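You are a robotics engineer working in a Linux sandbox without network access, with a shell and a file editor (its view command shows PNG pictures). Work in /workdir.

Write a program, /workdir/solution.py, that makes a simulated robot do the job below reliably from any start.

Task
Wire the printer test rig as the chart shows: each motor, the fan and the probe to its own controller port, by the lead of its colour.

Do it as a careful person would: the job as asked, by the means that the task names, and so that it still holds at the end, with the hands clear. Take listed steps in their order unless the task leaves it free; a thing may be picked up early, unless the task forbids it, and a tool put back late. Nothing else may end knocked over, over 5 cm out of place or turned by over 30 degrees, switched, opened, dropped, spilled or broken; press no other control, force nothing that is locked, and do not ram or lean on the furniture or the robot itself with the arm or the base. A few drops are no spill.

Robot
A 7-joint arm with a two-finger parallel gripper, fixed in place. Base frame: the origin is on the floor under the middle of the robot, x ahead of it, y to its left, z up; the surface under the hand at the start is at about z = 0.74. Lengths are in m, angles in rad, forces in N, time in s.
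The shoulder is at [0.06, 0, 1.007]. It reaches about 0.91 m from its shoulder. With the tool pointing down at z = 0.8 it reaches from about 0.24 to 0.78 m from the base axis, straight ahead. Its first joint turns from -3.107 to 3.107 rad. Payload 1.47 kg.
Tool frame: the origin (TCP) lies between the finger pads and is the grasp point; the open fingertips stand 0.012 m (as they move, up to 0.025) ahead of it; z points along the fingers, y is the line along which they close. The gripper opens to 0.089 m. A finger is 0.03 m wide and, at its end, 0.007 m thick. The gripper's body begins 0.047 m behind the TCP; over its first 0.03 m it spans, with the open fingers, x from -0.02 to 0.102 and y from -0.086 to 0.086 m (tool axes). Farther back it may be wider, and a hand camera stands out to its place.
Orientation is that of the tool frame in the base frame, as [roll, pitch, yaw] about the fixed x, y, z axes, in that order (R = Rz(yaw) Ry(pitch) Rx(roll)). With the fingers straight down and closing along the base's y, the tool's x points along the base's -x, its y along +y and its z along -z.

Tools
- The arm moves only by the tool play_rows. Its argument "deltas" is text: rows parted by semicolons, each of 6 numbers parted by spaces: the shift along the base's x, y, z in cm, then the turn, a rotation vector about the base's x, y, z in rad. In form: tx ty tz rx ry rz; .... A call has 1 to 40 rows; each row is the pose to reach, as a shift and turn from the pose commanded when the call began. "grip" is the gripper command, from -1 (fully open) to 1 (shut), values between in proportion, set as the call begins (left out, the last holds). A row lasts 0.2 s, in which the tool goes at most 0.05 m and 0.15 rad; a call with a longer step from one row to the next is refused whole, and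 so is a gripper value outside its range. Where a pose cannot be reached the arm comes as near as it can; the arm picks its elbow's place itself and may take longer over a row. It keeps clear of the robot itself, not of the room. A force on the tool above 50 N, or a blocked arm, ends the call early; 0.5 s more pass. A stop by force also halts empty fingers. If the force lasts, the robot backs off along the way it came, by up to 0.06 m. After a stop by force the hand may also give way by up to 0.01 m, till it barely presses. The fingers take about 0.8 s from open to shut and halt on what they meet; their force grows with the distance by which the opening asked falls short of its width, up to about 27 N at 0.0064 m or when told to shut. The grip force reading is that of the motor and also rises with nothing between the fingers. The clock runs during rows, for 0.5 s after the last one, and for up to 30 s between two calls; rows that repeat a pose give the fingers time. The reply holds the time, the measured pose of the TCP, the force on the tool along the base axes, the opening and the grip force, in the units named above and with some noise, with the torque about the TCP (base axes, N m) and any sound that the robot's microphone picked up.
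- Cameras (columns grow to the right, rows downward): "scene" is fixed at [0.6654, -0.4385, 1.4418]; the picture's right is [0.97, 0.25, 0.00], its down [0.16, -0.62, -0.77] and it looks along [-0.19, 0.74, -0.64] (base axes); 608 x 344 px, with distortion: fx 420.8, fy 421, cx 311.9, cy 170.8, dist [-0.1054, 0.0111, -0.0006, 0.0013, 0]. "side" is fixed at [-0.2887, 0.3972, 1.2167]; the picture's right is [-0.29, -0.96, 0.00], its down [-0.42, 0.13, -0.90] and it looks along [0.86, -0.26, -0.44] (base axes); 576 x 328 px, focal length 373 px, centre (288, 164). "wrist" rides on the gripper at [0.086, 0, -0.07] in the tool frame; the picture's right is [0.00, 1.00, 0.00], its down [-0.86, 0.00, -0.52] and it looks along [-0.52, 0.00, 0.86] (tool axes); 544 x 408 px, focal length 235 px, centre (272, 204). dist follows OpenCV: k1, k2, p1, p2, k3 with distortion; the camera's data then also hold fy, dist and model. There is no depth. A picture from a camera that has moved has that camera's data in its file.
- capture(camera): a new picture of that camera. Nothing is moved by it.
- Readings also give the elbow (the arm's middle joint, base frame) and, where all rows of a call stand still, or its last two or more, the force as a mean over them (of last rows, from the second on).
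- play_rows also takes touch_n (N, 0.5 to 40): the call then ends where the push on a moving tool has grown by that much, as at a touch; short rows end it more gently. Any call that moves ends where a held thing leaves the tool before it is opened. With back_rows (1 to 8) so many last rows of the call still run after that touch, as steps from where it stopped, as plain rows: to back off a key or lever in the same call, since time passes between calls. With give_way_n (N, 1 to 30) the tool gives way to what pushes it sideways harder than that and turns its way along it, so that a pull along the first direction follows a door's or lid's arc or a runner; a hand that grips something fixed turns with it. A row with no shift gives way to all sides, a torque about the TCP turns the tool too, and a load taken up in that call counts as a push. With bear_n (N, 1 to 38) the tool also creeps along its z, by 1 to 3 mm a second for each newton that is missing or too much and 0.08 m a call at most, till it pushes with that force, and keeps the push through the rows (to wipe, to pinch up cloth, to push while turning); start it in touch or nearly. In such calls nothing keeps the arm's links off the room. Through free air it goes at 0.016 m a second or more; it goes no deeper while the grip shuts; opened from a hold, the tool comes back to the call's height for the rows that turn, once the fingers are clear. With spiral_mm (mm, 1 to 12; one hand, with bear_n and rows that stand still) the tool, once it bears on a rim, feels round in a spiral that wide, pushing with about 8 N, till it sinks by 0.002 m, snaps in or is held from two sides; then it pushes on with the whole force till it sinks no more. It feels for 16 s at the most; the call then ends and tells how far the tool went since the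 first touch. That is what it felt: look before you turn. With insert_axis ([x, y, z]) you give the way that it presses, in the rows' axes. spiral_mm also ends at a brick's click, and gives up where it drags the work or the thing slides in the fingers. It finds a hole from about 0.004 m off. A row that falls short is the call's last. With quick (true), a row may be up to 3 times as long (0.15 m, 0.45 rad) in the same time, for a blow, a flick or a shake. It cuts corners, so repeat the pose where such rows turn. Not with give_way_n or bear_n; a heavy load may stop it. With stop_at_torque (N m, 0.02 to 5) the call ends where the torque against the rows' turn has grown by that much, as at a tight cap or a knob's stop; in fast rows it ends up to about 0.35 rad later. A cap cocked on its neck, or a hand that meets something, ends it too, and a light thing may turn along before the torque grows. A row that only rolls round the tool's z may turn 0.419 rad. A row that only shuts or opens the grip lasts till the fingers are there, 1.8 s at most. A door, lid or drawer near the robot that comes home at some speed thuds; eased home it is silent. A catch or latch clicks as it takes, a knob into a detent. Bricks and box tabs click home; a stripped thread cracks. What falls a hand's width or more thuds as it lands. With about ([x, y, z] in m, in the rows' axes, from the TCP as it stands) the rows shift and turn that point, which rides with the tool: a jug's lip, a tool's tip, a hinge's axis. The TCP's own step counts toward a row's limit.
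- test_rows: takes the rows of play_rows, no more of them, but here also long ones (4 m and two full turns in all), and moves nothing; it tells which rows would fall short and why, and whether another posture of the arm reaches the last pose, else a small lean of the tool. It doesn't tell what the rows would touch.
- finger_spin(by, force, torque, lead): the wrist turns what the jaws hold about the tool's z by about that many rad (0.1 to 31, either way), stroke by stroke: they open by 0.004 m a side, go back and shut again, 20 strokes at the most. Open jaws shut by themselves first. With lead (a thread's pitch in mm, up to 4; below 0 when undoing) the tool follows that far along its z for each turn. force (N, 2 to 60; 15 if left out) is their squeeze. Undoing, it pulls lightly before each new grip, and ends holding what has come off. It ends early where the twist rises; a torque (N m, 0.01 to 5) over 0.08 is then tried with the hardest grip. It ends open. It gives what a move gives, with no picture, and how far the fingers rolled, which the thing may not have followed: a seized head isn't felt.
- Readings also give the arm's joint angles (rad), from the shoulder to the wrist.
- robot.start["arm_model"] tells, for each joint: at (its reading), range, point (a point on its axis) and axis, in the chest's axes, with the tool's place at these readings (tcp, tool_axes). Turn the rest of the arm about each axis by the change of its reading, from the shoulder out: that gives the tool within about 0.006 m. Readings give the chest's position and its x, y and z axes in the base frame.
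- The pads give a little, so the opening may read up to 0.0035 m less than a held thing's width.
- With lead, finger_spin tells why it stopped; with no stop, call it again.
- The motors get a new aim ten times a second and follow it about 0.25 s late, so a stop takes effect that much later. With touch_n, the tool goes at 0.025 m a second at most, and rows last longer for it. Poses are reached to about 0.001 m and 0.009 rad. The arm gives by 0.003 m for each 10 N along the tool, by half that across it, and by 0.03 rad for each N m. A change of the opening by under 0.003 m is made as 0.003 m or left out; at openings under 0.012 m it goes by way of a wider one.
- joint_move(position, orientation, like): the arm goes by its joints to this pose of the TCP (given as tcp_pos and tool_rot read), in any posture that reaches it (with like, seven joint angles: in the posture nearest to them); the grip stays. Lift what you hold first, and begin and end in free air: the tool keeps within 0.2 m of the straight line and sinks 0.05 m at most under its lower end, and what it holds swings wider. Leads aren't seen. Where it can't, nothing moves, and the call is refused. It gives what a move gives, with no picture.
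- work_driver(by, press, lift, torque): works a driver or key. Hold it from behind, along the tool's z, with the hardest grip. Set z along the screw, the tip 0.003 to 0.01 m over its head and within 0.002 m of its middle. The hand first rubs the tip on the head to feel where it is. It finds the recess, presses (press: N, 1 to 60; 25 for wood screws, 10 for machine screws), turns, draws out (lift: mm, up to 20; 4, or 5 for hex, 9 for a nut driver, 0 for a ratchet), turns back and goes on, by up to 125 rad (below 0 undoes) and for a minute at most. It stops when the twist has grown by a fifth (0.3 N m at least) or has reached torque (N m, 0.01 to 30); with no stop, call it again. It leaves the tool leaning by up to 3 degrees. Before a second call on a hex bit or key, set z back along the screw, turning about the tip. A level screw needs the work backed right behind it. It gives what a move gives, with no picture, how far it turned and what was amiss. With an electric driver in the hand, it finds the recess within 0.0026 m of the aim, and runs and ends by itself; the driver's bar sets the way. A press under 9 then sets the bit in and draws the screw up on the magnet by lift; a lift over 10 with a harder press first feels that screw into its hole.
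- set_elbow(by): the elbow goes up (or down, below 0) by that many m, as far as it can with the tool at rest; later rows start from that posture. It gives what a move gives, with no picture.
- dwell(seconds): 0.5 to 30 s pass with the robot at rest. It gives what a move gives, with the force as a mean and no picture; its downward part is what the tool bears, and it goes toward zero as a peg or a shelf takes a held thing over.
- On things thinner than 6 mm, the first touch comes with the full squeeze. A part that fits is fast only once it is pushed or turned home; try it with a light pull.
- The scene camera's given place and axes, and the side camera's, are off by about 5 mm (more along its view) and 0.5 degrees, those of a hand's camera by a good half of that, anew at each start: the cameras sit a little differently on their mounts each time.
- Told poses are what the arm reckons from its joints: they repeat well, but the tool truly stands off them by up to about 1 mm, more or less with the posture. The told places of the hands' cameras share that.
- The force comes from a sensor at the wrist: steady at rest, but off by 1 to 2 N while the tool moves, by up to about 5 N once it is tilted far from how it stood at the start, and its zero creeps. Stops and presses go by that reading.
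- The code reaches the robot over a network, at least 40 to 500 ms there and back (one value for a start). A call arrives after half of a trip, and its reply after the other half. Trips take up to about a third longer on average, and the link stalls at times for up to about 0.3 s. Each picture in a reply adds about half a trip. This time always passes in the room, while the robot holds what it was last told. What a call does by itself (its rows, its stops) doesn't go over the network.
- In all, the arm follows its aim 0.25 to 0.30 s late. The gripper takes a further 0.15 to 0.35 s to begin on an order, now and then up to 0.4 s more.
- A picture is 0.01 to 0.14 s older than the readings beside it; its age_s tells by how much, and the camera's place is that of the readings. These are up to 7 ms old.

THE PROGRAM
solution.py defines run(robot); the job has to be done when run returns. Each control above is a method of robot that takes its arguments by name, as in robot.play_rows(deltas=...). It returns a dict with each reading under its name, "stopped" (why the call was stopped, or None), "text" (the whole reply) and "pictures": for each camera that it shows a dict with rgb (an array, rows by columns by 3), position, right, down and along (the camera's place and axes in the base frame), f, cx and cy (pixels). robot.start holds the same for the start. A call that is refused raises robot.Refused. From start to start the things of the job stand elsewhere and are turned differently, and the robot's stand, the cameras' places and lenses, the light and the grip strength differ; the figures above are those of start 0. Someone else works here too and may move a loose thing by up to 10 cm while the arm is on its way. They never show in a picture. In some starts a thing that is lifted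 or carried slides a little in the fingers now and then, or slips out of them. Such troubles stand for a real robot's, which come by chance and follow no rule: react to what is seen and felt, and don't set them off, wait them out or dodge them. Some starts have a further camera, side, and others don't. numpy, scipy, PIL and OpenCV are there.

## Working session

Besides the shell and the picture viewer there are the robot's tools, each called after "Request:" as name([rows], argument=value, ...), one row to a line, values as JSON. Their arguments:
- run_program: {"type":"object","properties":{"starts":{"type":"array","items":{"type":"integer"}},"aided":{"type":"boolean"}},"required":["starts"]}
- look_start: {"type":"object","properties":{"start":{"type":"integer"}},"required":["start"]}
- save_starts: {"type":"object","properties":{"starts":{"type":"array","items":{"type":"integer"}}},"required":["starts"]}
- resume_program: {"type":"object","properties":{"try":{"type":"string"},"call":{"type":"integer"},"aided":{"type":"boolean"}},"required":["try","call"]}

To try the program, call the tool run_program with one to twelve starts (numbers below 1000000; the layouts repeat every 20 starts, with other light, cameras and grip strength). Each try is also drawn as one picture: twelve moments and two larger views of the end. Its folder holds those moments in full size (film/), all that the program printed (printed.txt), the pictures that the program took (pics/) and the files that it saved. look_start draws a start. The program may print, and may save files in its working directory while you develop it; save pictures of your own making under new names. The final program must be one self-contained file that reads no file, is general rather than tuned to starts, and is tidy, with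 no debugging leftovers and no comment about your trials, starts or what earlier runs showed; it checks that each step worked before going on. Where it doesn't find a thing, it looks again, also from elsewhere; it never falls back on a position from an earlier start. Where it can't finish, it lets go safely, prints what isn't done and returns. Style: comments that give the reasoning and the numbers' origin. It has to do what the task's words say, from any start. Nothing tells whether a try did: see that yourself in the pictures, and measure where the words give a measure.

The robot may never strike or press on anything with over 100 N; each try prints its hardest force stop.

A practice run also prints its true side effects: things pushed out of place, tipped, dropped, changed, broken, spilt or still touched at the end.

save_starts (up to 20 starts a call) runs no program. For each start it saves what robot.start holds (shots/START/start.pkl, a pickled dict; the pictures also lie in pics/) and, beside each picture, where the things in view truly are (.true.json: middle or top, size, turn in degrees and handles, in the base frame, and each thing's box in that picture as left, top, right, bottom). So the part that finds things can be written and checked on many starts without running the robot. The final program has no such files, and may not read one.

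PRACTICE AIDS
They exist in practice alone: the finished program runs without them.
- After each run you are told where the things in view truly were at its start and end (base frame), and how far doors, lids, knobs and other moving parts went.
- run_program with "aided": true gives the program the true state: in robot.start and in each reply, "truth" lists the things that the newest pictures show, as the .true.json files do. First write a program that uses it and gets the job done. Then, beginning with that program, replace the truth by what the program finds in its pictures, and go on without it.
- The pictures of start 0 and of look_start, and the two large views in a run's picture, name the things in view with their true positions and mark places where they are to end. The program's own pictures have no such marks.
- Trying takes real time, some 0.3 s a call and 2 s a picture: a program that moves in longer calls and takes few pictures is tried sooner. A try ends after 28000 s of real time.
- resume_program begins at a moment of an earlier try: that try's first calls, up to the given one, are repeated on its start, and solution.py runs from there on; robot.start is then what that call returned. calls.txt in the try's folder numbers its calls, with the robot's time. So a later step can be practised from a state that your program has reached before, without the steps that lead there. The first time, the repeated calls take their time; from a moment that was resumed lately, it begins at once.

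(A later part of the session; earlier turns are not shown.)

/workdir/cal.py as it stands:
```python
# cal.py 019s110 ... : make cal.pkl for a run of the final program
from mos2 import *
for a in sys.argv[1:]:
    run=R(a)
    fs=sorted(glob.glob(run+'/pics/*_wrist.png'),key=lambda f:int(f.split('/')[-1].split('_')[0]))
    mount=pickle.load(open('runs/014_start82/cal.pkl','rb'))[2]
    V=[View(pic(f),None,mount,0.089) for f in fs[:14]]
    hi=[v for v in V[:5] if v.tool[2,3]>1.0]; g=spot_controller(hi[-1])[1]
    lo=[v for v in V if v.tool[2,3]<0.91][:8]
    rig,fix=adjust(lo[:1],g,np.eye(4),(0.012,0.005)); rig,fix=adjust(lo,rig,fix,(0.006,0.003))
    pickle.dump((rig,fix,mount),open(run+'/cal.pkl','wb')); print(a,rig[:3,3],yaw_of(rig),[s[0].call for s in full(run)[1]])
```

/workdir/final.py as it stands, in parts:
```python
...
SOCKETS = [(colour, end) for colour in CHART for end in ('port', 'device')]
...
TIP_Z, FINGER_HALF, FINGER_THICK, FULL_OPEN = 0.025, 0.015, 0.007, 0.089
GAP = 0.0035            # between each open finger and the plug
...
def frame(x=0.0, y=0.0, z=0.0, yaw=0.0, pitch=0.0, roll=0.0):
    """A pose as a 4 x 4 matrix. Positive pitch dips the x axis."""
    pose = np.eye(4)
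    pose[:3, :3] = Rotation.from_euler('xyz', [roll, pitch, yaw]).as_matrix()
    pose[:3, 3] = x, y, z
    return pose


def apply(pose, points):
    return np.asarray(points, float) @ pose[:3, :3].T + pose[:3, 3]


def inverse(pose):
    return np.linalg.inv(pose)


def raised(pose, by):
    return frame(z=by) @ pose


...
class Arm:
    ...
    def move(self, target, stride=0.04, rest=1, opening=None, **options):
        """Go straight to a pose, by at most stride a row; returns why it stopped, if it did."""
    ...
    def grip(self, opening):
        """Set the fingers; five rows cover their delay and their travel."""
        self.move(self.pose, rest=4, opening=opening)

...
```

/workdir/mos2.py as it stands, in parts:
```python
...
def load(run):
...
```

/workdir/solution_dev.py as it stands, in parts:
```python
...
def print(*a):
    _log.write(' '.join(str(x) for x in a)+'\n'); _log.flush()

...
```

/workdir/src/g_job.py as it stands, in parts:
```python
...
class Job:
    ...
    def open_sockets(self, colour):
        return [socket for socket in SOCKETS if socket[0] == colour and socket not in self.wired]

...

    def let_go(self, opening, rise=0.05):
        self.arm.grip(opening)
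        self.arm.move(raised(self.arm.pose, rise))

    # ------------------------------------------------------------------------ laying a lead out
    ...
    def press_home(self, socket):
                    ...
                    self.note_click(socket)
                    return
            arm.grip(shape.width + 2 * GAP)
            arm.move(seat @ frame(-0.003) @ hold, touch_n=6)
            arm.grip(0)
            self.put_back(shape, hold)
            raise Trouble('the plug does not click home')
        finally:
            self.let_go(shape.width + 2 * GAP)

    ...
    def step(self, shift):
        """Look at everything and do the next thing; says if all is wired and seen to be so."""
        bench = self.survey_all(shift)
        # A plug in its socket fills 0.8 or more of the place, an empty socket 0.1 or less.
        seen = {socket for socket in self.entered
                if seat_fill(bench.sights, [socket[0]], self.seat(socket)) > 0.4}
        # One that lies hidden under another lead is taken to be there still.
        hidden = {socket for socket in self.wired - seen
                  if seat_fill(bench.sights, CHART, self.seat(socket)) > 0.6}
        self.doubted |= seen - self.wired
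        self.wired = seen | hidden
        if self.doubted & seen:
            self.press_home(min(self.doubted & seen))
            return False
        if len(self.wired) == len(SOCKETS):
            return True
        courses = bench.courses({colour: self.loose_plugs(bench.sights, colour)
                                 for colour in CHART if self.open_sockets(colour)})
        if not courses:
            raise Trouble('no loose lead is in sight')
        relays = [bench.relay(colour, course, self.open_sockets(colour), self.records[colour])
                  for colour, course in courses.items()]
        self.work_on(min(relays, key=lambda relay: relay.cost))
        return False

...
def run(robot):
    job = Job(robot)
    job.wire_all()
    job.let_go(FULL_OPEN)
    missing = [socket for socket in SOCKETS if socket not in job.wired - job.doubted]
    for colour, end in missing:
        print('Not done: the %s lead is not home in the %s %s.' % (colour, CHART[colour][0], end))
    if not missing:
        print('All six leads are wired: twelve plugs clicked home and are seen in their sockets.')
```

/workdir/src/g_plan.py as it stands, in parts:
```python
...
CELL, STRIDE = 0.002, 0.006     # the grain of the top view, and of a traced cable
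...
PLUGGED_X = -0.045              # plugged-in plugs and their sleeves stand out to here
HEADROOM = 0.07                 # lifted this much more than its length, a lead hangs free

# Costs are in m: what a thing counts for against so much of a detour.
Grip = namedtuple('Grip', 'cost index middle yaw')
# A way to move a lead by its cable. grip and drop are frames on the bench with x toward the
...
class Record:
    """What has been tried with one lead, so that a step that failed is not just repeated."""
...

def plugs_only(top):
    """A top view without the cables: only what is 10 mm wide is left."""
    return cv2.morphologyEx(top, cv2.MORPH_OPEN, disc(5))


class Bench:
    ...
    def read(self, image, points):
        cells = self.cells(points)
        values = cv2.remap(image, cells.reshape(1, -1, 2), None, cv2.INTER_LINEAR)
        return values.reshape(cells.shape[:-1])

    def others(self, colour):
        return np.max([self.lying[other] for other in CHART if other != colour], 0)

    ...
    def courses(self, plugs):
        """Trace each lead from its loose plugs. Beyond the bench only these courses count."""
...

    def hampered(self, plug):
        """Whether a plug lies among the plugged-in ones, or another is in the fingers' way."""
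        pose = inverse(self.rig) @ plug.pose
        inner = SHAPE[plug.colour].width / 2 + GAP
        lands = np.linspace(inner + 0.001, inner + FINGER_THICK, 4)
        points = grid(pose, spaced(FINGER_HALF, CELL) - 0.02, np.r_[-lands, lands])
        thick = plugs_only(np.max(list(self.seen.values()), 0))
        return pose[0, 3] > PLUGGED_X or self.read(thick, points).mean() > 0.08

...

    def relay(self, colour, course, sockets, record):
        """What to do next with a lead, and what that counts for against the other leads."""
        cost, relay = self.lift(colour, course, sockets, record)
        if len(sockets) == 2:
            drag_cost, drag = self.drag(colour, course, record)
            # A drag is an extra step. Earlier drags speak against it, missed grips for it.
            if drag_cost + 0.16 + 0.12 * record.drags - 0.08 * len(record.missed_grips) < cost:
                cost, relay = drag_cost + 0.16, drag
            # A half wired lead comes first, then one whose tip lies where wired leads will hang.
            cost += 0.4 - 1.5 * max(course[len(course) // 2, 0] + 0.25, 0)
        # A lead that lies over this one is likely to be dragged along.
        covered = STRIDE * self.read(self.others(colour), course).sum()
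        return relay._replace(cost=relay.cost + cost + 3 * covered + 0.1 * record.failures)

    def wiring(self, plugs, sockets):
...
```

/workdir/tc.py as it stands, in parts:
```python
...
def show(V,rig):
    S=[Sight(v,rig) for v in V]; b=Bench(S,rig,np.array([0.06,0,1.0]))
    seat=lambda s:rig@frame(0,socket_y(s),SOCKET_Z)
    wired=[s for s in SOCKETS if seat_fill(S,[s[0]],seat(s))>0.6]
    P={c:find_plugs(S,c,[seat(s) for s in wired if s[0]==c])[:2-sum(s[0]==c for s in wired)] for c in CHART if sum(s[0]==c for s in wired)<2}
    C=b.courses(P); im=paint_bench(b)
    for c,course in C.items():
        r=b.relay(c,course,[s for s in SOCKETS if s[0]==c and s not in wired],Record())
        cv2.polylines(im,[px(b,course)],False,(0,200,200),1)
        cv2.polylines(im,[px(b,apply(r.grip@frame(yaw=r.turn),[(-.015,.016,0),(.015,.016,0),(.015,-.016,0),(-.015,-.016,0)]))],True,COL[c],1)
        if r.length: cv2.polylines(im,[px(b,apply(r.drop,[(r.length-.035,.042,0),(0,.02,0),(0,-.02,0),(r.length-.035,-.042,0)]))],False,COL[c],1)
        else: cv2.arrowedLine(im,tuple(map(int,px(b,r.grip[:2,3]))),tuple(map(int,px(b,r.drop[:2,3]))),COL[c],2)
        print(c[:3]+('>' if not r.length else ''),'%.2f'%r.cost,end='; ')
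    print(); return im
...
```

View /workdir/v/a.png

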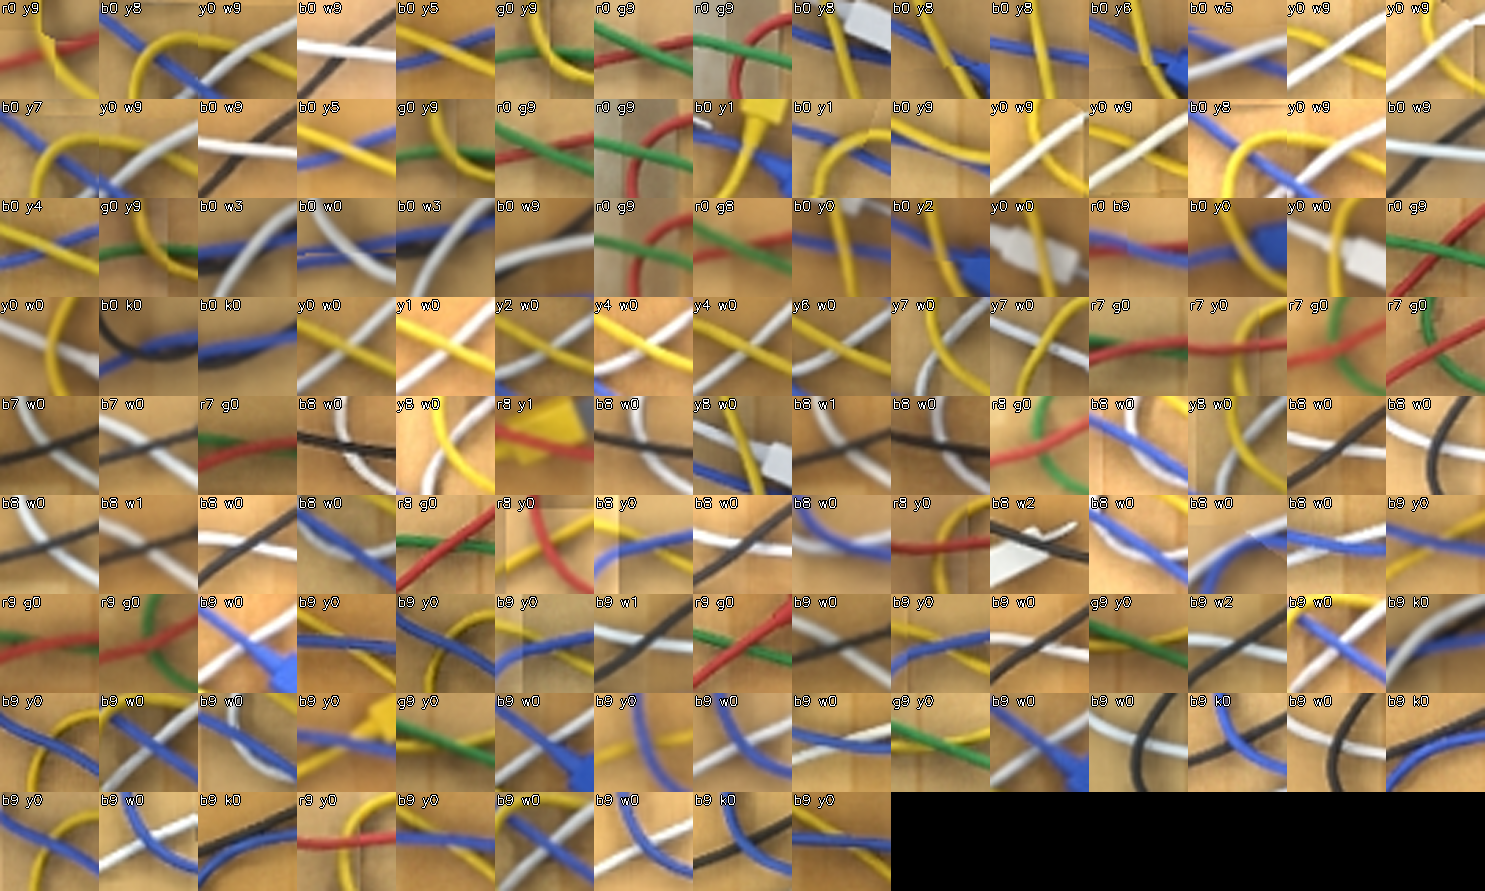

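```bash
cd /workdir && cp -r src src_v6 && python3 - <<'E'
p='src/g_plan.py'; s=open(p).read()
def rep(a,b):
    global s
    assert s.count(a)==1,(s.count(a),a); s=s.replace(a,b)
rep('''HEADROOM = 0.07                 # lifted this much more than its length, a lead hangs free
''','''HEADROOM = 0.07                 # lifted this much more than its length, a lead hangs free
# At a crossing the pale colours fade beside the strong ones, whichever lies on top.
BY_STRENGTH = ('red', 'green', 'blue', 'black', 'white', 'yellow')
''')
rep('''def plugs_only(top):''','''def refined(course):
    """The course with three points for each of its strides."""
    return np.vstack(np.linspace(course[:-1], course[1:], 3, endpoint=False))


def plugs_only(top):''')
rep('''    def hampered(self, plug):''','''    def burden(self, colour, courses, spot):
        """How many loose leads lie over this one; those far from the spot count for less."""
        total = 0.0
        for other in courses.keys() - {colour}:
            strong, pale = sorted((colour, other), key=BY_STRENGTH.index)
            points = refined(courses[strong])
            apart = np.linalg.norm(points[:, None] - refined(courses[pale]), axis=-1)
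            crossings = points[apart.min(1) < 0.003]
            # The stronger colour reads 0.7 or more where it lies on top, and 0 where it is hidden.
            if len(crossings):
                upper = strong if self.read(self.seen[strong], crossings).min() > 0.4 else pale
                distance = np.linalg.norm(crossings - spot, axis=1).min()
                total += (upper == other) * max(1 - 4 * distance, 0.3)
        return total

    def hampered(self, plug):''')
rep('''    def relay(self, colour, course, sockets, record):
        """What to do next with a lead, and what that counts for against the other leads."""
''','''    def relay(self, colour, courses, sockets, record):
        """What to do next with a lead, and what that counts for against the other leads."""
        course = courses[colour]
''')
rep('''        # A lead that lies over this one is likely to be dragged along.
        covered = STRIDE * self.read(self.others(colour), course).sum()
        return relay._replace(cost=relay.cost + cost + 3 * covered + 0.1 * record.failures)
''','''        # Any lead that crosses this one may be dragged along. A loose one that lies on top is
        # thrown over and left twisted, so it had better go first.
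        cost += 3 * STRIDE * self.read(self.others(colour), course).sum()
        cost += 0.4 * self.burden(colour, courses, relay.grip[:2, 3])
        return relay._replace(cost=relay.cost + cost + 0.1 * record.failures)
''')
open(p,'w').write(s)

p='src/g_job.py'; s=open(p).read()
rep('''        relays = [bench.relay(colour, course, self.open_sockets(colour), self.records[colour])
                  for colour, course in courses.items()]
''','''        relays = [bench.relay(colour, courses, self.open_sockets(colour), self.records[colour])
                  for colour in courses]
''')
rep('''    def let_go(self, opening, rise=0.05):
        self.arm.grip(opening)
        self.arm.move(raised(self.arm.pose, rise))
''','''    def let_go(self, opening, rise):
        self.arm.grip(opening)
        self.arm.move(raised(self.arm.pose, rise))

    def leave_plug(self, shape):
        """Let go gently. A wired lead that has got round a finger comes off as that backs away."""
        self.arm.grip(shape.width + 2 * GAP)
        for _ in range(3):
            held_down = self.arm.move(raised(self.arm.pose, 0.05), touch_n=4)
            self.arm.move(frame(*-0.05 * self.rig[:3, 0]) @ self.arm.pose, touch_n=4)
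            if not held_down:
                break
''')
assert s.count('self.let_go(shape.width + 2 * GAP)')==2
s=s.replace('self.let_go(shape.width + 2 * GAP)','self.leave_plug(shape)')
rep('job.let_go(FULL_OPEN)','job.let_go(FULL_OPEN, rise=0.05)')
open(p,'w').write(s)
E
sh build.sh && awk 'length>100' final.py; sed -i 's/b.relay(c,course,/b.relay(c,C,/' tc.py
cat > cmpplan.py <<'E'
from tb import *
ims=[];n=0
for f in sorted(glob.glob('cache/*.pkl')):
    for d in pickle.load(open(f,'rb')):
        b,C=d['b'],d['C']
        if len(C)<2: continue
        b.shoulder=apply(inverse(b.rig),np.array([0.06,0,1.0]))[:2]
        Rl={c:b.relay(c,C,[s for s in SOCKETS if s[0]==c and s not in d['wired']],Record()) for c in C}
        B={c:b.burden(c,C,Rl[c].grip[:2,3]) for c in C}
        new=min(C,key=lambda c:Rl[c].cost); old=min(C,key=lambda c:Rl[c].cost-0.4*B[c]); n+=1
        if new!=old or B[new]>0:
            nm=lambda c:'%s%s %.2f b%.1f'%(c[:3],'' if Rl[c].length else '>',Rl[c].cost-0.4*B[c],B[c])
            print(f[6:-4],d['i'],'old',nm(old),'| new',nm(new))
E
python3 cmpplan.py
```

```text
014_start45 4 old red 0.57 b0.5 | new yel 0.62 b0.0
014_start52 2 old blu 0.59 b0.6 | new bla 0.64 b0.0
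014_start52 3 old bla 0.60 b1.7 | new whi 0.73 b0.0
014_start53 3 old whi 0.45 b0.7 | new blu 0.50 b0.0
014_start58 2 old gre 0.53 b0.8 | new red 0.55 b0.0
014_start59 1 old whi 0.41 b0.9 | new bla 0.48 b0.0
014_start59 4 old yel 0.49 b0.8 | new gre 0.51 b0.0
014_start82 3 old yel 0.23 b0.7 | new gre 0.48 b0.0
021_start112 2 old blu 0.56 b0.6 | new bla> 0.58 b0.0
021_start112 4 old whi 0.48 b0.9 | new yel 0.52 b0.0
021_start113 4 old whi 0.45 b0.7 | new gre 0.46 b0.0
021_start118 3 old gre 0.54 b0.8 | new red 0.56 b0.0
021_start119 2 old whi 0.46 b0.9 | new red 0.47 b0.0
021_start122 4 old blu 0.52 b0.8 | new yel 0.56 b0.0
021_start130 2 old yel 0.55 b0.9 | new blu 0.56 b0.0
021_start130 3 old whi 0.40 b0.3 | new whi 0.40 b0.3
025_start152 2 old blu 0.56 b0.6 | new bla 0.62 b0.0
025_start152 3 old bla 0.51 b0.9 | new yel> 0.64 b0.0
025_start152 4 old whi 0.50 b0.8 | new yel> 0.66 b0.0
025_start153 3 old whi 0.44 b0.7 | new blu 0.50 b0.0
025_start158 3 old gre 0.53 b0.8 | new red 0.57 b0.0
025_start158 4 old red 0.56 b0.5 | new yel 0.63 b0.0
025_start159 2 old whi 0.48 b0.9 | new red 0.48 b0.0
025_start162 1 old whi 0.44 b0.4 | new gre 0.46 b0.0
025_start163 4 old red 0.59 b0.7 | new gre 0.67 b0.0
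```

```bash
cd /workdir && cp final.py solution.py && cp final.py final_v7.py
```

```text
(no output)
```

Request:
run_program(starts=[164,165,166,167,168,169,170,171,172,174,178,180])

```text
start 164: the program ran to its end; ended at 1267 s after 680 calls; force stops 0; side effects: none; picture: runs/028_start164/film.png
truly, at the start (base frame, m): red lead middle [0.349, -0.307, 0.743]; red plug middle [0.439, -0.396, 0.746], turned -145.0 degrees; red plug middle [0.398, -0.422, 0.746], turned -145.0 degrees; green lead middle [0.421, -0.217, 0.743]; green plug middle [0.543, -0.246, 0.746], turned -114.0 degrees; green plug middle [0.523, -0.289, 0.746], turned -114.0 degrees; blue lead middle [0.149, -0.364, 0.744]; blue plug middle [0.245, -0.449, 0.746], turned -143.0 degrees; blue plug middle [0.193, -0.483, 0.746], turned -151.0 degrees; yellow lead middle [0.241, -0.29, 0.743]; yellow plug middle [0.318, -0.382, 0.746], turned -152.0 degrees; yellow plug middle [0.284, -0.412, 0.746], turned -157.0 degrees; black lead middle [-0.081, -0.597, 0.743]; black plug middle [0.04, -0.62, 0.746], turned -112.0 degrees; black plug middle [0.023, -0.664, 0.746], turned -112.0 degrees; white lead middle [0.24, -0.435, 0.743]
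truly, at the end (base frame, m): red lead middle [0.398, -0.314, 0.751]; red plug middle [0.554, -0.314, 0.766], turned -134.0 degrees; red plug middle [0.395, -0.472, 0.766], turned -137.0 degrees; green lead middle [0.357, -0.348, 0.754]; green plug middle [0.501, -0.366, 0.766], turned -135.0 degrees; green plug middle [0.371, -0.497, 0.766], turned -135.0 degrees; blue lead middle [0.31, -0.395, 0.756]; blue plug middle [0.447, -0.419, 0.766], turned -135.0 degrees; blue plug middle [0.347, -0.521, 0.766], turned -135.0 degrees; yellow lead middle [0.189, -0.511, 0.753]; yellow plug middle [0.323, -0.545, 0.766], turned -135.0 degrees; yellow plug middle [0.222, -0.646, 0.766], turned -135.0 degrees; black lead middle [0.152, -0.552, 0.752]; black plug middle [0.297, -0.567, 0.766], turned -135.0 degrees; black plug middle [0.167, -0.698, 0.766], turned -136.0 degrees; white lead middle [0.117, -0.595, 0.753]
Looking again: a plug does not lie free.
All six leads are wired: twelve plugs clicked home and are seen in their sockets.

start 165: the program ran to its end; ended at 1375 s after 717 calls; force stops 0; side effects: none; picture: runs/028_start165/film.png
truly, at the start (base frame, m): red lead middle [0.328, -0.071, 0.743]; red plug middle [0.453, -0.084, 0.746], turned -107.0 degrees; red plug middle [0.439, -0.13, 0.746], turned -107.0 degrees; green lead middle [0.406, 0.058, 0.743]; green plug middle [0.52, 0.11, 0.746], turned -76.0 degrees; green plug middle [0.531, 0.063, 0.746], turned -76.0 degrees; blue lead middle [0.372, -0.232, 0.743]; blue plug middle [0.493, -0.201, 0.746], turned -87.0 degrees; blue plug middle [0.496, -0.249, 0.746], turned -87.0 degrees; yellow lead middle [0.454, -0.066, 0.744]; yellow plug middle [0.566, -0.012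, 0.746], turned -76.0 degrees; yellow plug middle [0.578, -0.058, 0.746], turned -76.0 degrees; black lead middle [0.414, -0.413, 0.743]; black plug middle [0.534, -0.443, 0.746], turned -115.0 degrees; black plug middle [0.514, -0.486, 0.746], turned -115.0 degrees; white lead middle [0.474, -0.326, 0.743]
truly, at the end (base frame, m): red lead middle [0.504, 0.007, 0.754]; red plug middle [0.613, 0.12, 0.766], turned -89.0 degrees; red plug middle [0.613, -0.105, 0.766], turned -90.0 degrees; green lead middle [0.498, -0.048, 0.753]; green plug middle [0.612, 0.045, 0.766], turned -89.0 degrees; green plug middle [0.613, -0.139, 0.766], turned -91.0 degrees; blue lead middle [0.494, -0.102, 0.751]; blue plug middle [0.613, -0.03, 0.766], turned -89.0 degrees; blue plug middle [0.613, -0.173, 0.766], turned -90.0 degrees; yellow lead middle [0.494, -0.277, 0.753]; yellow plug middle [0.613, -0.207, 0.766], turned -89.0 degrees; yellow plug middle [0.612, -0.35, 0.766], turned -90.0 degrees; black lead middle [0.498, -0.332, 0.753]; black plug middle [0.611, -0.241, 0.766], turned -89.0 degrees; black plug middle [0.611, -0.425, 0.766], turned -91.0 degrees; white lead middle [0.505, -0.39, 0.75]
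Looking again: the lead is caught.
All six leads are wired: twelve plugs clicked home and are seen in their sockets.

start 166: the program ran to its end; ended at 1519 s after 742 calls; force stops 0; side effects: none; picture: runs/028_start166/film.png
truly, at the start (base frame, m): red lead middle [0.233, 0.35, 0.743]; red plug middle [0.338, 0.415, 0.746], turned -69.0 degrees; red plug middle [0.355, 0.37, 0.746], turned -69.0 degrees; green lead middle [0.136, 0.378, 0.743]; green plug middle [0.251, 0.427, 0.746], turned -78.0 degrees; green plug middle [0.261, 0.38, 0.746], turned -78.0 degrees; blue lead middle [0.492, 0.243, 0.743]; blue plug middle [0.533, 0.364, 0.746], turned -40.0 degrees; blue plug middle [0.57, 0.333, 0.746], turned -40.0 degrees; yellow lead middle [0.356, 0.292, 0.743]; yellow plug middle [0.469, 0.344, 0.746], turned -77.0 degrees; yellow plug middle [0.48, 0.297, 0.746], turned -77.0 degrees; black lead middle [0.574, 0.065, 0.743]; black plug middle [0.659, 0.141, 0.746], turned -66.0 degrees; black plug middle [0.696, 0.111, 0.746], turned -59.0 degrees; white lead middle [0.56, 0.135, 0.744]
truly, at the end (base frame, m): red lead middle [0.349, 0.434, 0.752]; red plug middle [0.349, 0.589, 0.766], turned -44.0 degrees; red plug middle [0.508, 0.43, 0.766], turned -46.0 degrees; green lead middle [0.384, 0.391, 0.752]; green plug middle [0.402, 0.536, 0.766], turned -44.0 degrees; green plug middle [0.532, 0.406, 0.766], turned -46.0 degrees; blue lead middle [0.433, 0.34, 0.754]; blue plug middle [0.455, 0.483, 0.766], turned -45.0 degrees; blue plug middle [0.556, 0.382, 0.766], turned -46.0 degrees; yellow lead middle [0.547, 0.224, 0.753]; yellow plug middle [0.58, 0.358, 0.766], turned -45.0 degrees; yellow plug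 middle [0.681, 0.257, 0.766], turned -46.0 degrees; black lead middle [0.588, 0.187, 0.753]; black plug middle [0.603, 0.333, 0.766], turned -44.0 degrees; black plug middle [0.733, 0.202, 0.766], turned -46.0 degrees; white lead middle [0.631, 0.153, 0.75]
Looking again: a plug does not lie free.
Looking again: the fingers landed on something.
All six leads are wired: twelve plugs clicked home and are seen in their sockets.

start 167: the program ran to its end; ended at 1400 s after 760 calls; force stops 0; side effects: none; picture: runs/028_start167/film.png
truly, at the start (base frame, m): red lead middle [0.472, -0.114, 0.747]; red plug middle [0.588, -0.072, 0.746], turned -80.0 degrees; red plug middle [0.596, -0.12, 0.746], turned -80.0 degrees; green lead middle [0.283, -0.011, 0.741]; green plug middle [0.404, 0.023, 0.746], turned -85.0 degrees; green plug middle [0.407, -0.025, 0.746], turned -85.0 degrees; blue lead middle [0.415, -0.316, 0.744]; blue plug middle [0.526, -0.256, 0.746], turned -72.0 degrees; blue plug middle [0.539, -0.303, 0.746], turned -74.0 degrees; yellow lead middle [0.374, -0.123, 0.743]; yellow plug middle [0.496, -0.149, 0.746], turned -113.0 degrees; yellow plug middle [0.477, -0.194, 0.746], turned -113.0 degrees; black lead middle [0.478, -0.432, 0.743]; black plug middle [0.601, -0.408, 0.746], turned -95.0 degrees; black plug middle [0.597, -0.456, 0.746], turned -95.0 degrees; white lead middle [0.403, -0.349, 0.744]
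truly, at the end (base frame, m): red lead middle [0.503, -0.042, 0.752]; red plug middle [0.613, 0.07, 0.766], turned -88.0 degrees; red plug middle [0.613, -0.155, 0.766], turned -92.0 degrees; green lead middle [0.521, -0.129, 0.768]; green plug middle [0.613, -0.006, 0.766], turned -88.0 degrees; green plug middle [0.613, -0.189, 0.766], turned -91.0 degrees; blue lead middle [0.494, -0.149, 0.754]; blue plug middle [0.613, -0.08, 0.766], turned -91.0 degrees; blue plug middle [0.613, -0.223, 0.766], turned -90.0 degrees; yellow lead middle [0.494, -0.328, 0.752]; yellow plug middle [0.613, -0.257, 0.766], turned -90.0 degrees; yellow plug middle [0.612, -0.4, 0.766], turned -91.0 degrees; black lead middle [0.499, -0.389, 0.751]; black plug middle [0.611, -0.291, 0.766], turned -90.0 degrees; black plug middle [0.611, -0.475, 0.766], turned -91.0 degrees; white lead middle [0.503, -0.438, 0.755]
Looking again: a plug does not lie free.
Looking again: the fingers did not get the cable alone.
All six leads are wired: twelve plugs clicked home and are seen in their sockets.

start 168: the program ran to its end; ended at 1361 s after 737 calls; force stops 0; side effects: none; picture: runs/028_start168/film.png
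truly, at the start (base frame, m): red lead middle [0.417, -0.085, 0.748]; red plug middle [0.517, -0.014, 0.746], turned -65.0 degrees; red plug middle [0.537, -0.057, 0.746], turned -65.0 degrees; green lead middle [0.408, 0.137, 0.743]; green plug middle [0.531, 0.16, 0.746], turned -90.0 degrees; green plug middle [0.53, 0.112, 0.746], turned -90.0 degrees; blue lead middle [0.413, -0.142, 0.743]; blue plug middle [0.534, -0.108, 0.746], turned -85.0 degrees; blue plug middle [0.538, -0.156, 0.746], turned -85.0 degrees; yellow lead middle [0.321, -0.031, 0.743]; yellow plug middle [0.447, -0.03, 0.746], turned -101.0 degrees; yellow plug middle [0.438, -0.077, 0.746], turned -101.0 degrees; black lead middle [0.393, -0.5, 0.743]; black plug middle [0.509, -0.458, 0.746], turned -81.0 degrees; black plug middle [0.516, -0.505, 0.746], turned -81.0 degrees; white lead middle [0.357, -0.359, 0.743]
truly, at the end (base frame, m): red lead middle [0.455, 0.059, 0.756]; red plug middle [0.563, 0.17, 0.766], turned -89.0 degrees; red plug middle [0.563, -0.055, 0.766], turned -91.0 degrees; green lead middle [0.448, 0.004, 0.752]; green plug middle [0.563, 0.095, 0.766], turned -89.0 degrees; green plug middle [0.563, -0.089, 0.766], turned -92.0 degrees; blue lead middle [0.444, -0.048, 0.753]; blue plug middle [0.563, 0.02, 0.766], turned -90.0 degrees; blue plug middle [0.563, -0.123, 0.766], turned -91.0 degrees; yellow lead middle [0.445, -0.223, 0.753]; yellow plug middle [0.563, -0.157, 0.766], turned -90.0 degrees; yellow plug middle [0.563, -0.3, 0.766], turned -89.0 degrees; black lead middle [0.448, -0.282, 0.753]; black plug middle [0.561, -0.191, 0.766], turned -90.0 degrees; black plug middle [0.561, -0.375, 0.766], turned -90.0 degrees; white lead middle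 [0.454, -0.337, 0.751]
Looking again: the fingers did not get the cable alone.
Looking again: the fingers did not get the cable alone.
All six leads are wired: twelve plugs clicked home and are seen in their sockets.

start 169: the program ran to its end; ended at 2559 s after 1607 calls; force stops 0; side effects: none; picture: runs/028_start169/film.png
truly, at the start (base frame, m): red lead middle [0.498, 0.326, 0.744]; red plug middle [0.603, 0.398, 0.746], turned -64.0 degrees; red plug middle [0.617, 0.353, 0.746], turned -67.0 degrees; green lead middle [0.395, 0.432, 0.743]; green plug middle [0.49, 0.514, 0.746], turned -60.0 degrees; green plug middle [0.514, 0.473, 0.746], turned -60.0 degrees; blue lead middle [0.537, 0.058, 0.742]; blue plug middle [0.636, 0.049, 0.746], turned -75.0 degrees; blue plug middle [0.649, 0.003, 0.746], turned -75.0 degrees; yellow lead middle [0.523, 0.26, 0.744]; yellow plug middle [0.647, 0.266, 0.746], turned -94.0 degrees; yellow plug middle [0.641, 0.219, 0.746], turned -99.0 degrees; black lead middle [0.389, -0.028, 0.743]; black plug middle [0.513, -0.026, 0.746], turned -100.0 degrees; black plug middle [0.504, -0.074, 0.746], turned -100.0 degrees; white lead middle [0.471, 0.003, 0.743]
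truly, at the end (base frame, m): red lead middle [0.555, 0.413, 0.753]; red plug middle [0.663, 0.52, 0.766], turned -89.0 degrees; red plug middle [0.663, 0.295, 0.766], turned -91.0 degrees; green lead middle [0.548, 0.351, 0.751]; green plug middle [0.663, 0.445, 0.766], turned -88.0 degrees; green plug middle [0.662, 0.261, 0.766], turned -92.0 degrees; blue lead middle [0.569, 0.322, 0.774]; blue plug middle [0.663, 0.37, 0.766], turned 90.0 degrees; blue plug middle [0.663, 0.227, 0.766], turned -92.0 degrees; yellow lead middle [0.545, 0.123, 0.754]; yellow plug middle [0.663, 0.193, 0.766], turned -90.0 degrees; yellow plug middle [0.663, 0.05, 0.766], turned -90.0 degrees; black lead middle [0.548, 0.063, 0.752]; black plug middle [0.661, 0.159, 0.766], turned -89.0 degrees; black plug middle [0.662, -0.025, 0.766], turned -91.0 degrees; white lead middle [0.584, 0.009, 0.76]
Looking again: the fingers landed on something.
Looking again: the fingers landed on something.
Looking again: the lead is caught.
Looking again: the lead is caught.
Looking again: a plug does not lie free.
Looking again: the lead is caught.
Looking again: the lead is caught.
Looking again: the lead is caught.
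Looking again: the lead is caught.
Looking again: the lead is caught.
Looking again: the lead is caught.
Looking again: no posture carries the plug to its socket.
Looking again: the lead is caught.
Looking again: the lead is caught.
All six leads are wired: twelve plugs clicked home and are seen in their sockets.

start 170: the program ran to its end; ended at 1320 s after 604 calls; force stops 0; side effects: none; picture: runs/028_start170/film.png
truly, at the start (base frame, m): red lead middle [0.292, 0.466, 0.743]; red plug middle [0.403, 0.523, 0.746], turned -74.0 degrees; red plug middle [0.416, 0.477, 0.746], turned -74.0 degrees; green lead middle [0.35, 0.369, 0.743]; green plug middle [0.454, 0.44, 0.746], turned -67.0 degrees; green plug middle [0.473, 0.395, 0.746], turned -67.0 degrees; blue lead middle [0.637, 0.077, 0.744]; blue plug middle [0.68, 0.188, 0.746], turned -26.0 degrees; blue plug middle [0.723, 0.167, 0.746], turned -26.0 degrees; yellow lead middle [0.537, 0.158, 0.743]; yellow plug middle [0.568, 0.28, 0.746], turned -24.0 degrees; yellow plug middle [0.611, 0.257, 0.746], turned -26.0 degrees; black lead middle [0.573, 0.015, 0.743]; black plug middle [0.677, 0.082, 0.746], turned -68.0 degrees; black plug middle [0.695, 0.037, 0.746], turned -69.0 degrees; white lead middle [0.521, 0.081, 0.744]
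truly, at the end (base frame, m): red lead middle [0.388, 0.396, 0.751]; red plug middle [0.384, 0.553, 0.766], turned -43.0 degrees; red plug middle [0.543, 0.395, 0.766], turned -46.0 degrees; green lead middle [0.421, 0.353, 0.753]; green plug middle [0.437, 0.5, 0.766], turned -44.0 degrees; green plug middle [0.567, 0.371, 0.766], turned -46.0 degrees; blue lead middle [0.454, 0.317, 0.754]; blue plug middle [0.49, 0.448, 0.766], turned -45.0 degrees; blue plug middle [0.591, 0.347, 0.766], turned -46.0 degrees; yellow lead middle [0.58, 0.191, 0.753]; yellow plug middle [0.615, 0.322, 0.766], turned -46.0 degrees; yellow plug middle [0.717, 0.221, 0.766], turned -45.0 degrees; black lead middle [0.625, 0.149, 0.751]; black plug middle [0.638, 0.296, 0.766], turned -44.0 degrees; black plug middle [0.767, 0.166, 0.766], turned -46.0 degrees; white lead middle [0.665, 0.118, 0.754]
All six leads are wired: twelve plugs clicked home and are seen in their sockets.

start 171: the program ran to its end; ended at 1139 s after 602 calls; force stops 0; side effects: none; picture: runs/028_start171/film.png
truly, at the start (base frame, m): red lead middle [0.477, 0.054, 0.743]; red plug middle [0.601, 0.076, 0.746], turned -91.0 degrees; red plug middle [0.6, 0.028, 0.746], turned -91.0 degrees; green lead middle [0.385, 0.175, 0.743]; green plug middle [0.508, 0.152, 0.746], turned -112.0 degrees; green plug middle [0.49, 0.107, 0.746], turned -112.0 degrees; blue lead middle [0.389, -0.231, 0.743]; blue plug middle [0.512, -0.206, 0.746], turned -89.0 degrees; blue plug middle [0.512, -0.254, 0.746], turned -89.0 degrees; yellow lead middle [0.359, -0.111, 0.743]; yellow plug middle [0.484, -0.114, 0.746], turned -102.0 degrees; yellow plug middle [0.474, -0.161,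 0.746], turned -102.0 degrees; black lead middle [0.429, -0.441, 0.743]; black plug middle [0.545, -0.483, 0.746], turned -121.0 degrees; black plug middle [0.52, -0.524, 0.746], turned -121.0 degrees; white lead middle [0.419, -0.345, 0.743]
truly, at the end (base frame, m): red lead middle [0.504, 0.007, 0.752]; red plug middle [0.613, 0.12, 0.766], turned -89.0 degrees; red plug middle [0.613, -0.105, 0.766], turned -91.0 degrees; green lead middle [0.497, -0.046, 0.753]; green plug middle [0.613, 0.045, 0.766], turned -89.0 degrees; green plug middle [0.612, -0.139, 0.766], turned -91.0 degrees; blue lead middle [0.494, -0.101, 0.752]; blue plug middle [0.612, -0.03, 0.766], turned -88.0 degrees; blue plug middle [0.613, -0.173, 0.766], turned -92.0 degrees; yellow lead middle [0.495, -0.277, 0.752]; yellow plug middle [0.613, -0.207, 0.766], turned -90.0 degrees; yellow plug middle [0.613, -0.35, 0.766], turned -90.0 degrees; black lead middle [0.497, -0.335, 0.752]; black plug middle [0.61, -0.241, 0.766], turned -90.0 degrees; black plug middle [0.611, -0.425, 0.766], turned -91.0 degrees; white lead middle [0.504, -0.387, 0.75]
All six leads are wired: twelve plugs clicked home and are seen in their sockets.

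start 172: the program ran to its end; ended at 1318 s after 787 calls; force stops 0; side effects: none; picture: runs/028_start172/film.png
truly, at the start (base frame, m): red lead middle [0.326, 0.084, 0.743]; red plug middle [0.445, 0.122, 0.746], turned -84.0 degrees; red plug middle [0.45, 0.074, 0.746], turned -84.0 degrees; green lead middle [0.311, 0.178, 0.743]; green plug middle [0.43, 0.216, 0.746], turned -83.0 degrees; green plug middle [0.436, 0.169, 0.746], turned -83.0 degrees; blue lead middle [0.324, -0.182, 0.745]; blue plug middle [0.412, -0.093, 0.746], turned -55.0 degrees; blue plug middle [0.439, -0.132, 0.746], turned -54.0 degrees; yellow lead middle [0.422, -0.152, 0.746]; yellow plug middle [0.532, -0.079, 0.746], turned -67.0 degrees; yellow plug middle [0.535, -0.126, 0.746], turned -62.0 degrees; black lead middle [0.397, -0.281, 0.743]; black plug middle [0.508, -0.335, 0.746], turned -127.0 degrees; black plug middle [0.479, -0.374, 0.746], turned -127.0 degrees; white lead middle [0.414, -0.186, 0.744]
truly, at the end (base frame, m): red lead middle [0.454, 0.108, 0.753]; red plug middle [0.563, 0.22, 0.766], turned -89.0 degrees; red plug middle [0.562, -0.005, 0.766], turned -92.0 degrees; green lead middle [0.448, 0.052, 0.752]; green plug middle [0.563, 0.145, 0.766], turned -88.0 degrees; green plug middle [0.563, -0.039, 0.766], turned -91.0 degrees; blue lead middle [0.445, 0.001, 0.753]; blue plug middle [0.563, 0.07, 0.766], turned -90.0 degrees; blue plug middle [0.563, -0.073, 0.766], turned -90.0 degrees; yellow lead middle [0.444, -0.181, 0.757]; yellow plug middle [0.562, -0.25, 0.766], turned 90.0 degrees; yellow plug middle [0.563, -0.107, 0.766], turned 91.0 degrees; black lead middle [0.448, -0.235, 0.751]; black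 plug middle [0.561, -0.141, 0.766], turned -89.0 degrees; black plug middle [0.562, -0.325, 0.766], turned -91.0 degrees; white lead middle [0.453, -0.288, 0.753]
Looking again: the fingers did not get the cable alone.
Looking again: the fingers did not get the cable alone.
All six leads are wired: twelve plugs clicked home and are seen in their sockets.

start 174: the program ran to its end; ended at 1495 s after 785 calls; force stops 0; side effects: none; picture: runs/028_start174/film.png
truly, at the start (base frame, m): red lead middle [0.162, 0.465, 0.743]; red plug middle [0.107, 0.577, 0.746], turned 15.0 degrees; red plug middle [0.153, 0.589, 0.746], turned 15.0 degrees; green lead middle [-0.043, 0.437, 0.743]; green plug middle [-0.005, 0.557, 0.746], turned -29.0 degrees; green plug middle [0.037, 0.533, 0.746], turned -29.0 degrees; blue lead middle [0.323, 0.365, 0.743]; blue plug middle [0.285, 0.484, 0.746], turned 7.0 degrees; blue plug middle [0.332, 0.49, 0.746], turned 7.0 degrees; yellow lead middle [0.245, 0.439, 0.743]; yellow plug middle [0.226, 0.561, 0.746], turned 2.0 degrees; yellow plug middle [0.274, 0.562, 0.746], turned 2.0 degrees; black lead middle [0.408, 0.474, 0.745]; black plug middle [0.463, 0.584, 0.746], turned -38.0 degrees; black plug middle [0.501, 0.555, 0.746], turned -36.0 degrees; white lead middle [0.395, 0.458, 0.743]
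truly, at the end (base frame, m): red lead middle [0.043, 0.504, 0.751]; red plug middle [-0.069, 0.613, 0.766], turned 2.0 degrees; red plug middle [0.155, 0.613, 0.766], turned -1.0 degrees; green lead middle [0.094, 0.499, 0.752]; green plug middle [0.005, 0.613, 0.766], turned 0.0 degrees; green plug middle [0.189, 0.613, 0.766], turned 0.0 degrees; blue lead middle [0.15, 0.494, 0.752]; blue plug middle [0.08, 0.613, 0.766], turned 1.0 degrees; blue plug middle [0.223, 0.613, 0.766], turned -1.0 degrees; yellow lead middle [0.324, 0.495, 0.751]; yellow plug middle [0.257, 0.613, 0.766], turned 1.0 degrees; yellow plug middle [0.4, 0.613, 0.766], turned -1.0 degrees; black lead middle [0.38, 0.498, 0.753]; black plug middle [0.291, 0.611, 0.767], turned 0.0 degrees; black plug middle [0.475, 0.611, 0.766], turned -2.0 degrees; white lead middle [0.438, 0.503, 0.752]
Looking again: no posture carries the plug to its socket.
All six leads are wired: twelve plugs clicked home and are seen in their sockets.

start 178: the program ran to its end; ended at 1274 s after 625 calls; force stops 0; side effects: none; picture: runs/028_start178/film.png
truly, at the start (base frame, m): red lead middle [0.346, 0.277, 0.745]; red plug middle [0.417, 0.379, 0.746], turned -49.0 degrees; red plug middle [0.452, 0.345, 0.746], turned -46.0 degrees; green lead middle [0.305, 0.365, 0.743]; green plug middle [0.352, 0.484, 0.746], turned -30.0 degrees; green plug middle [0.385, 0.455, 0.746], turned -32.0 degrees; blue lead middle [0.476, 0.2, 0.743]; blue plug middle [0.565, 0.288, 0.746], turned -56.0 degrees; blue plug middle [0.592, 0.248, 0.746], turned -56.0 degrees; yellow lead middle [0.372, 0.341, 0.743]; yellow plug middle [0.461, 0.424, 0.746], turned -57.0 degrees;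 yellow plug middle [0.492, 0.387, 0.746], turned -59.0 degrees; black lead middle [0.54, -0.063, 0.741]; black plug middle [0.614, 0.035, 0.746], turned -48.0 degrees; black plug middle [0.646, -0.001, 0.746], turned -48.0 degrees; white lead middle [0.573, 0.152, 0.743]
truly, at the end (base frame, m): red lead middle [0.386, 0.397, 0.752]; red plug middle [0.384, 0.553, 0.766], turned -44.0 degrees; red plug middle [0.543, 0.395, 0.766], turned -47.0 degrees; green lead middle [0.422, 0.354, 0.754]; green plug middle [0.437, 0.501, 0.766], turned -45.0 degrees; green plug middle [0.567, 0.371, 0.766], turned -45.0 degrees; blue lead middle [0.457, 0.313, 0.751]; blue plug middle [0.49, 0.447, 0.766], turned -44.0 degrees; blue plug middle [0.592, 0.347, 0.766], turned -46.0 degrees; yellow lead middle [0.582, 0.187, 0.758]; yellow plug middle [0.615, 0.322, 0.766], turned -45.0 degrees; yellow plug middle [0.717, 0.221, 0.766], turned -45.0 degrees; black lead middle [0.623, 0.153, 0.753]; black plug middle [0.638, 0.296, 0.765], turned -44.0 degrees; black plug middle [0.768, 0.167, 0.766], turned -46.0 degrees; white lead middle [0.666, 0.117, 0.751]
All six leads are wired: twelve plugs clicked home and are seen in their sockets.

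start 180: the program ran to its end; ended at 1573 s after 770 calls; force stops 1, the hardest at 50 N; side effects: none; picture: runs/028_start180/film.png
truly, at the start (base frame, m): red lead middle [0.369, 0.362, 0.743]; red plug middle [0.445, 0.466, 0.746], turned -61.0 degrees; red plug middle [0.468, 0.424, 0.746], turned -61.0 degrees; green lead middle [0.184, 0.345, 0.743]; green plug middle [0.298, 0.396, 0.746], turned -77.0 degrees; green plug middle [0.309, 0.349, 0.746], turned -77.0 degrees; blue lead middle [0.534, 0.111, 0.744]; blue plug middle [0.627, 0.201, 0.746], turned -56.0 degrees; blue plug middle [0.645, 0.156, 0.746], turned -50.0 degrees; yellow lead middle [0.434, 0.247, 0.743]; yellow plug middle [0.476, 0.365, 0.746], turned -31.0 degrees; yellow plug middle [0.518, 0.34, 0.746], turned -31.0 degrees; black lead middle [0.613, 0.075, 0.744]; black plug middle [0.722, 0.133, 0.746], turned -70.0 degrees; black plug middle [0.736, 0.087, 0.746], turned -74.0 degrees; white lead middle [0.523, 0.219, 0.743]
truly, at the end (base frame, m): red lead middle [0.392, 0.393, 0.752]; red plug middle [0.384, 0.554, 0.766], turned -44.0 degrees; red plug middle [0.543, 0.394, 0.766], turned -46.0 degrees; green lead middle [0.42, 0.355, 0.753]; green plug middle [0.437, 0.5, 0.766], turned -44.0 degrees; green plug middle [0.567, 0.371, 0.766], turned -46.0 degrees; blue lead middle [0.457, 0.313, 0.753]; blue plug middle [0.49, 0.448, 0.766], turned -45.0 degrees; blue plug middle [0.591, 0.347, 0.766], turned -47.0 degrees; yellow lead middle [0.581, 0.188, 0.751]; yellow plug middle [0.615, 0.322, 0.766], turned -44.0 degrees; yellow plug middle [0.716, 0.221, 0.766], turned -46.0 degrees; black lead middle [0.623, 0.152, 0.752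]; black plug middle [0.638, 0.297, 0.766], turned -44.0 degrees; black plug middle [0.768, 0.167, 0.766], turned -46.0 degrees; white lead middle [0.663, 0.12, 0.752]
Looking again: the fingers landed on something.
Looking again: the fingers did not get the cable alone.
Looking again: the fingers did not get the cable alone.
Looking again: the fingers did not get the cable alone.
Looking again: the fingers did not get the cable alone.
All six leads are wired: twelve plugs clicked home and are seen in their sockets.
```

```bash
cd /workdir && cmp solution.py final_v7.py && python3 cal.py 028s164 028s165 028s166 028s167 028s168 028s169 028s170 028s171 028s172 028s174 028s178 028s180 | cut -c1-240 && python3 mos2.py 028s164:99 028s165:99 028s166:99 028s167:99 028s168:99 028s169:99 028s170:99 028s171:99 028s172:99 028s174:99 028s178:99 028s180:99
```

```text
028s164 [ 0.3389 -0.5376  0.7378] -0.7866564180059996 [35, 148, 252, 335, 443, 523, 622, 718]
028s165 [ 0.6206 -0.1896  0.7402] -0.0007884553931158015 [36, 126, 180, 276, 377, 464, 560, 661, 754]
028s166 [0.5715 0.3756 0.7424] 0.7877391872916558 [43, 94, 202, 314, 357, 430, 496, 586, 690, 786]
028s167 [ 0.6195 -0.2382  0.7404] 0.0001456889233049896 [41, 119, 201, 303, 337, 435, 471, 571, 605, 694, 798]
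028s168 [ 0.5694 -0.1411  0.7397] 0.0004325269684318758 [42, 159, 263, 358, 464, 572, 604, 641, 679, 779]
028s169 [0.6691 0.2111 0.7399] -0.0003609991913834707 [35, 98, 189, 291, 332, 375, 405, 452, 514, 618, 680, 725, 767, 861, 899, 941, 979, 1022, 1051, 1147, 1185, 1226, 1256, 1301, 1330, 1378, 1435, 1469, 1516, 1549, 1597, 1655]
028s170 [0.607  0.3397 0.74  ] 0.7858429783685876 [43, 148, 259, 357, 449, 545, 643]
028s171 [ 0.6202 -0.1895  0.7395] -0.001898537303360702 [41, 149, 246, 346, 452, 536, 635]
028s172 [ 0.568  -0.0897  0.7383] 0.0008955985163779799 [35, 154, 257, 291, 327, 361, 461, 495, 601, 639, 738, 826]
028s174 [0.2405 0.6204 0.7389] 1.569907511477831 [41, 148, 232, 345, 452, 537, 677, 823]
028s178 [0.607  0.3391 0.7395] 0.787414575529196 [43, 165, 271, 369, 460, 560, 660]
028s180 [0.6073 0.3388 0.7398] 0.7842621157281937 [43, 153, 236, 337, 429, 458, 487, 516, 614, 647, 739, 813]
```

View /workdir/v/a.png

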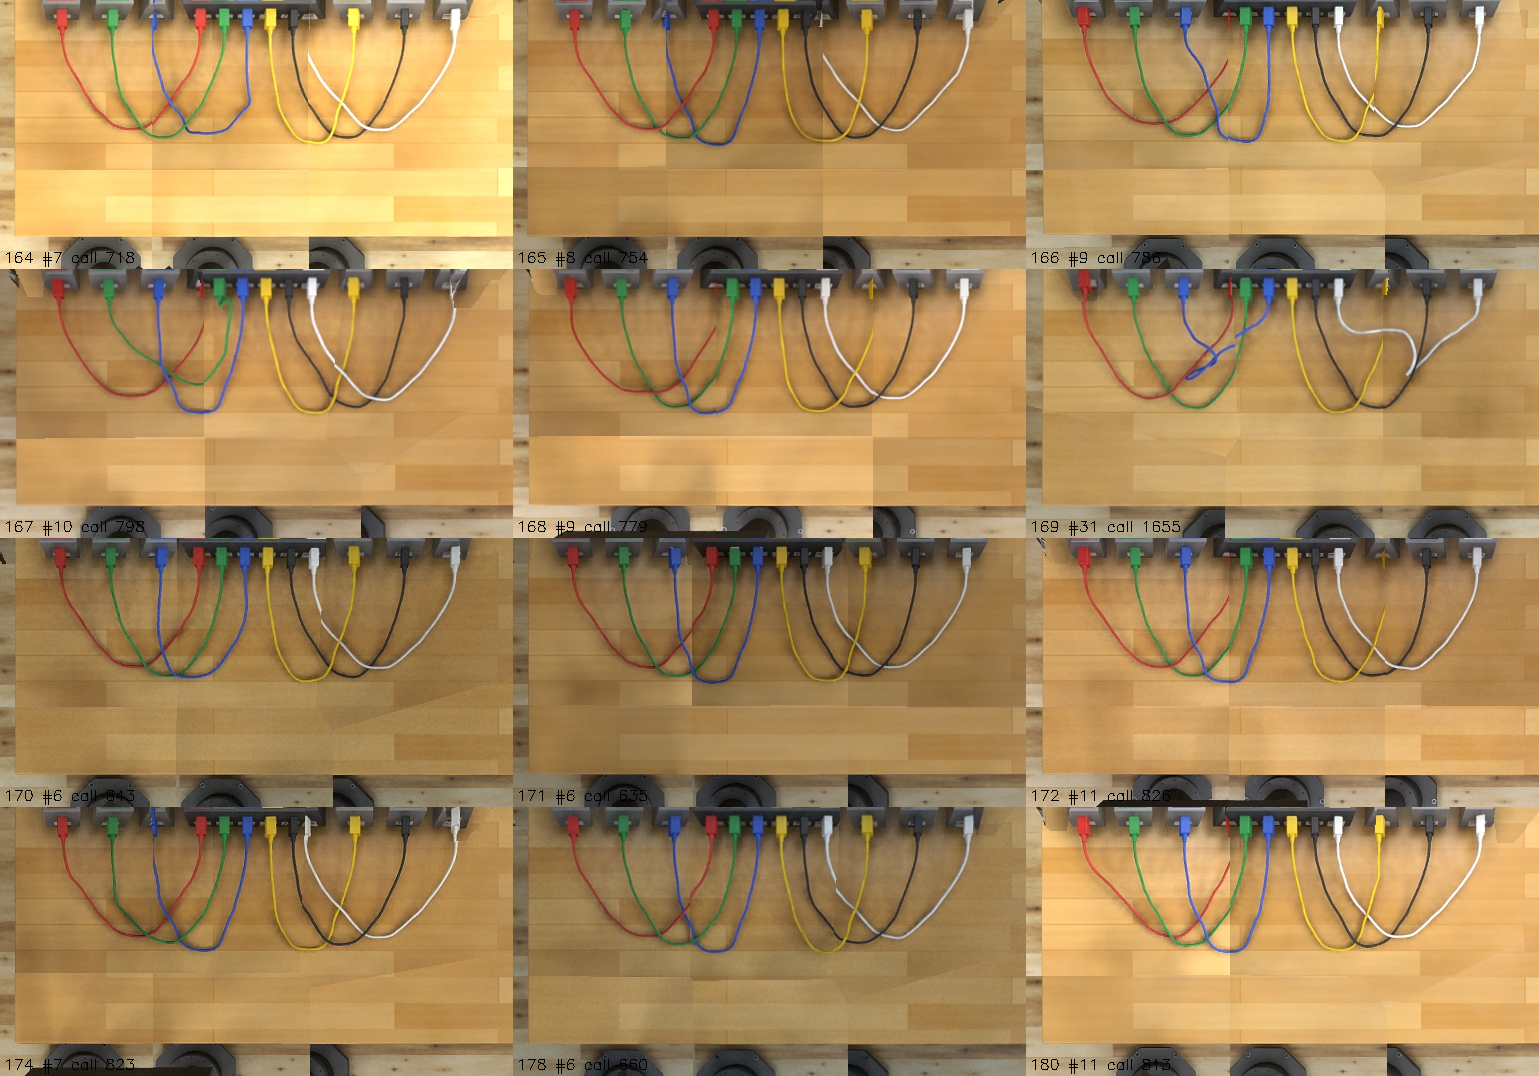

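```bash
cd /workdir && python3 mos2.py 028s169:0,1,2,3,4,5,6,7,8,9,10,11,13,15,17,19,21,23,25,27,29
```

```text
(no output)
```

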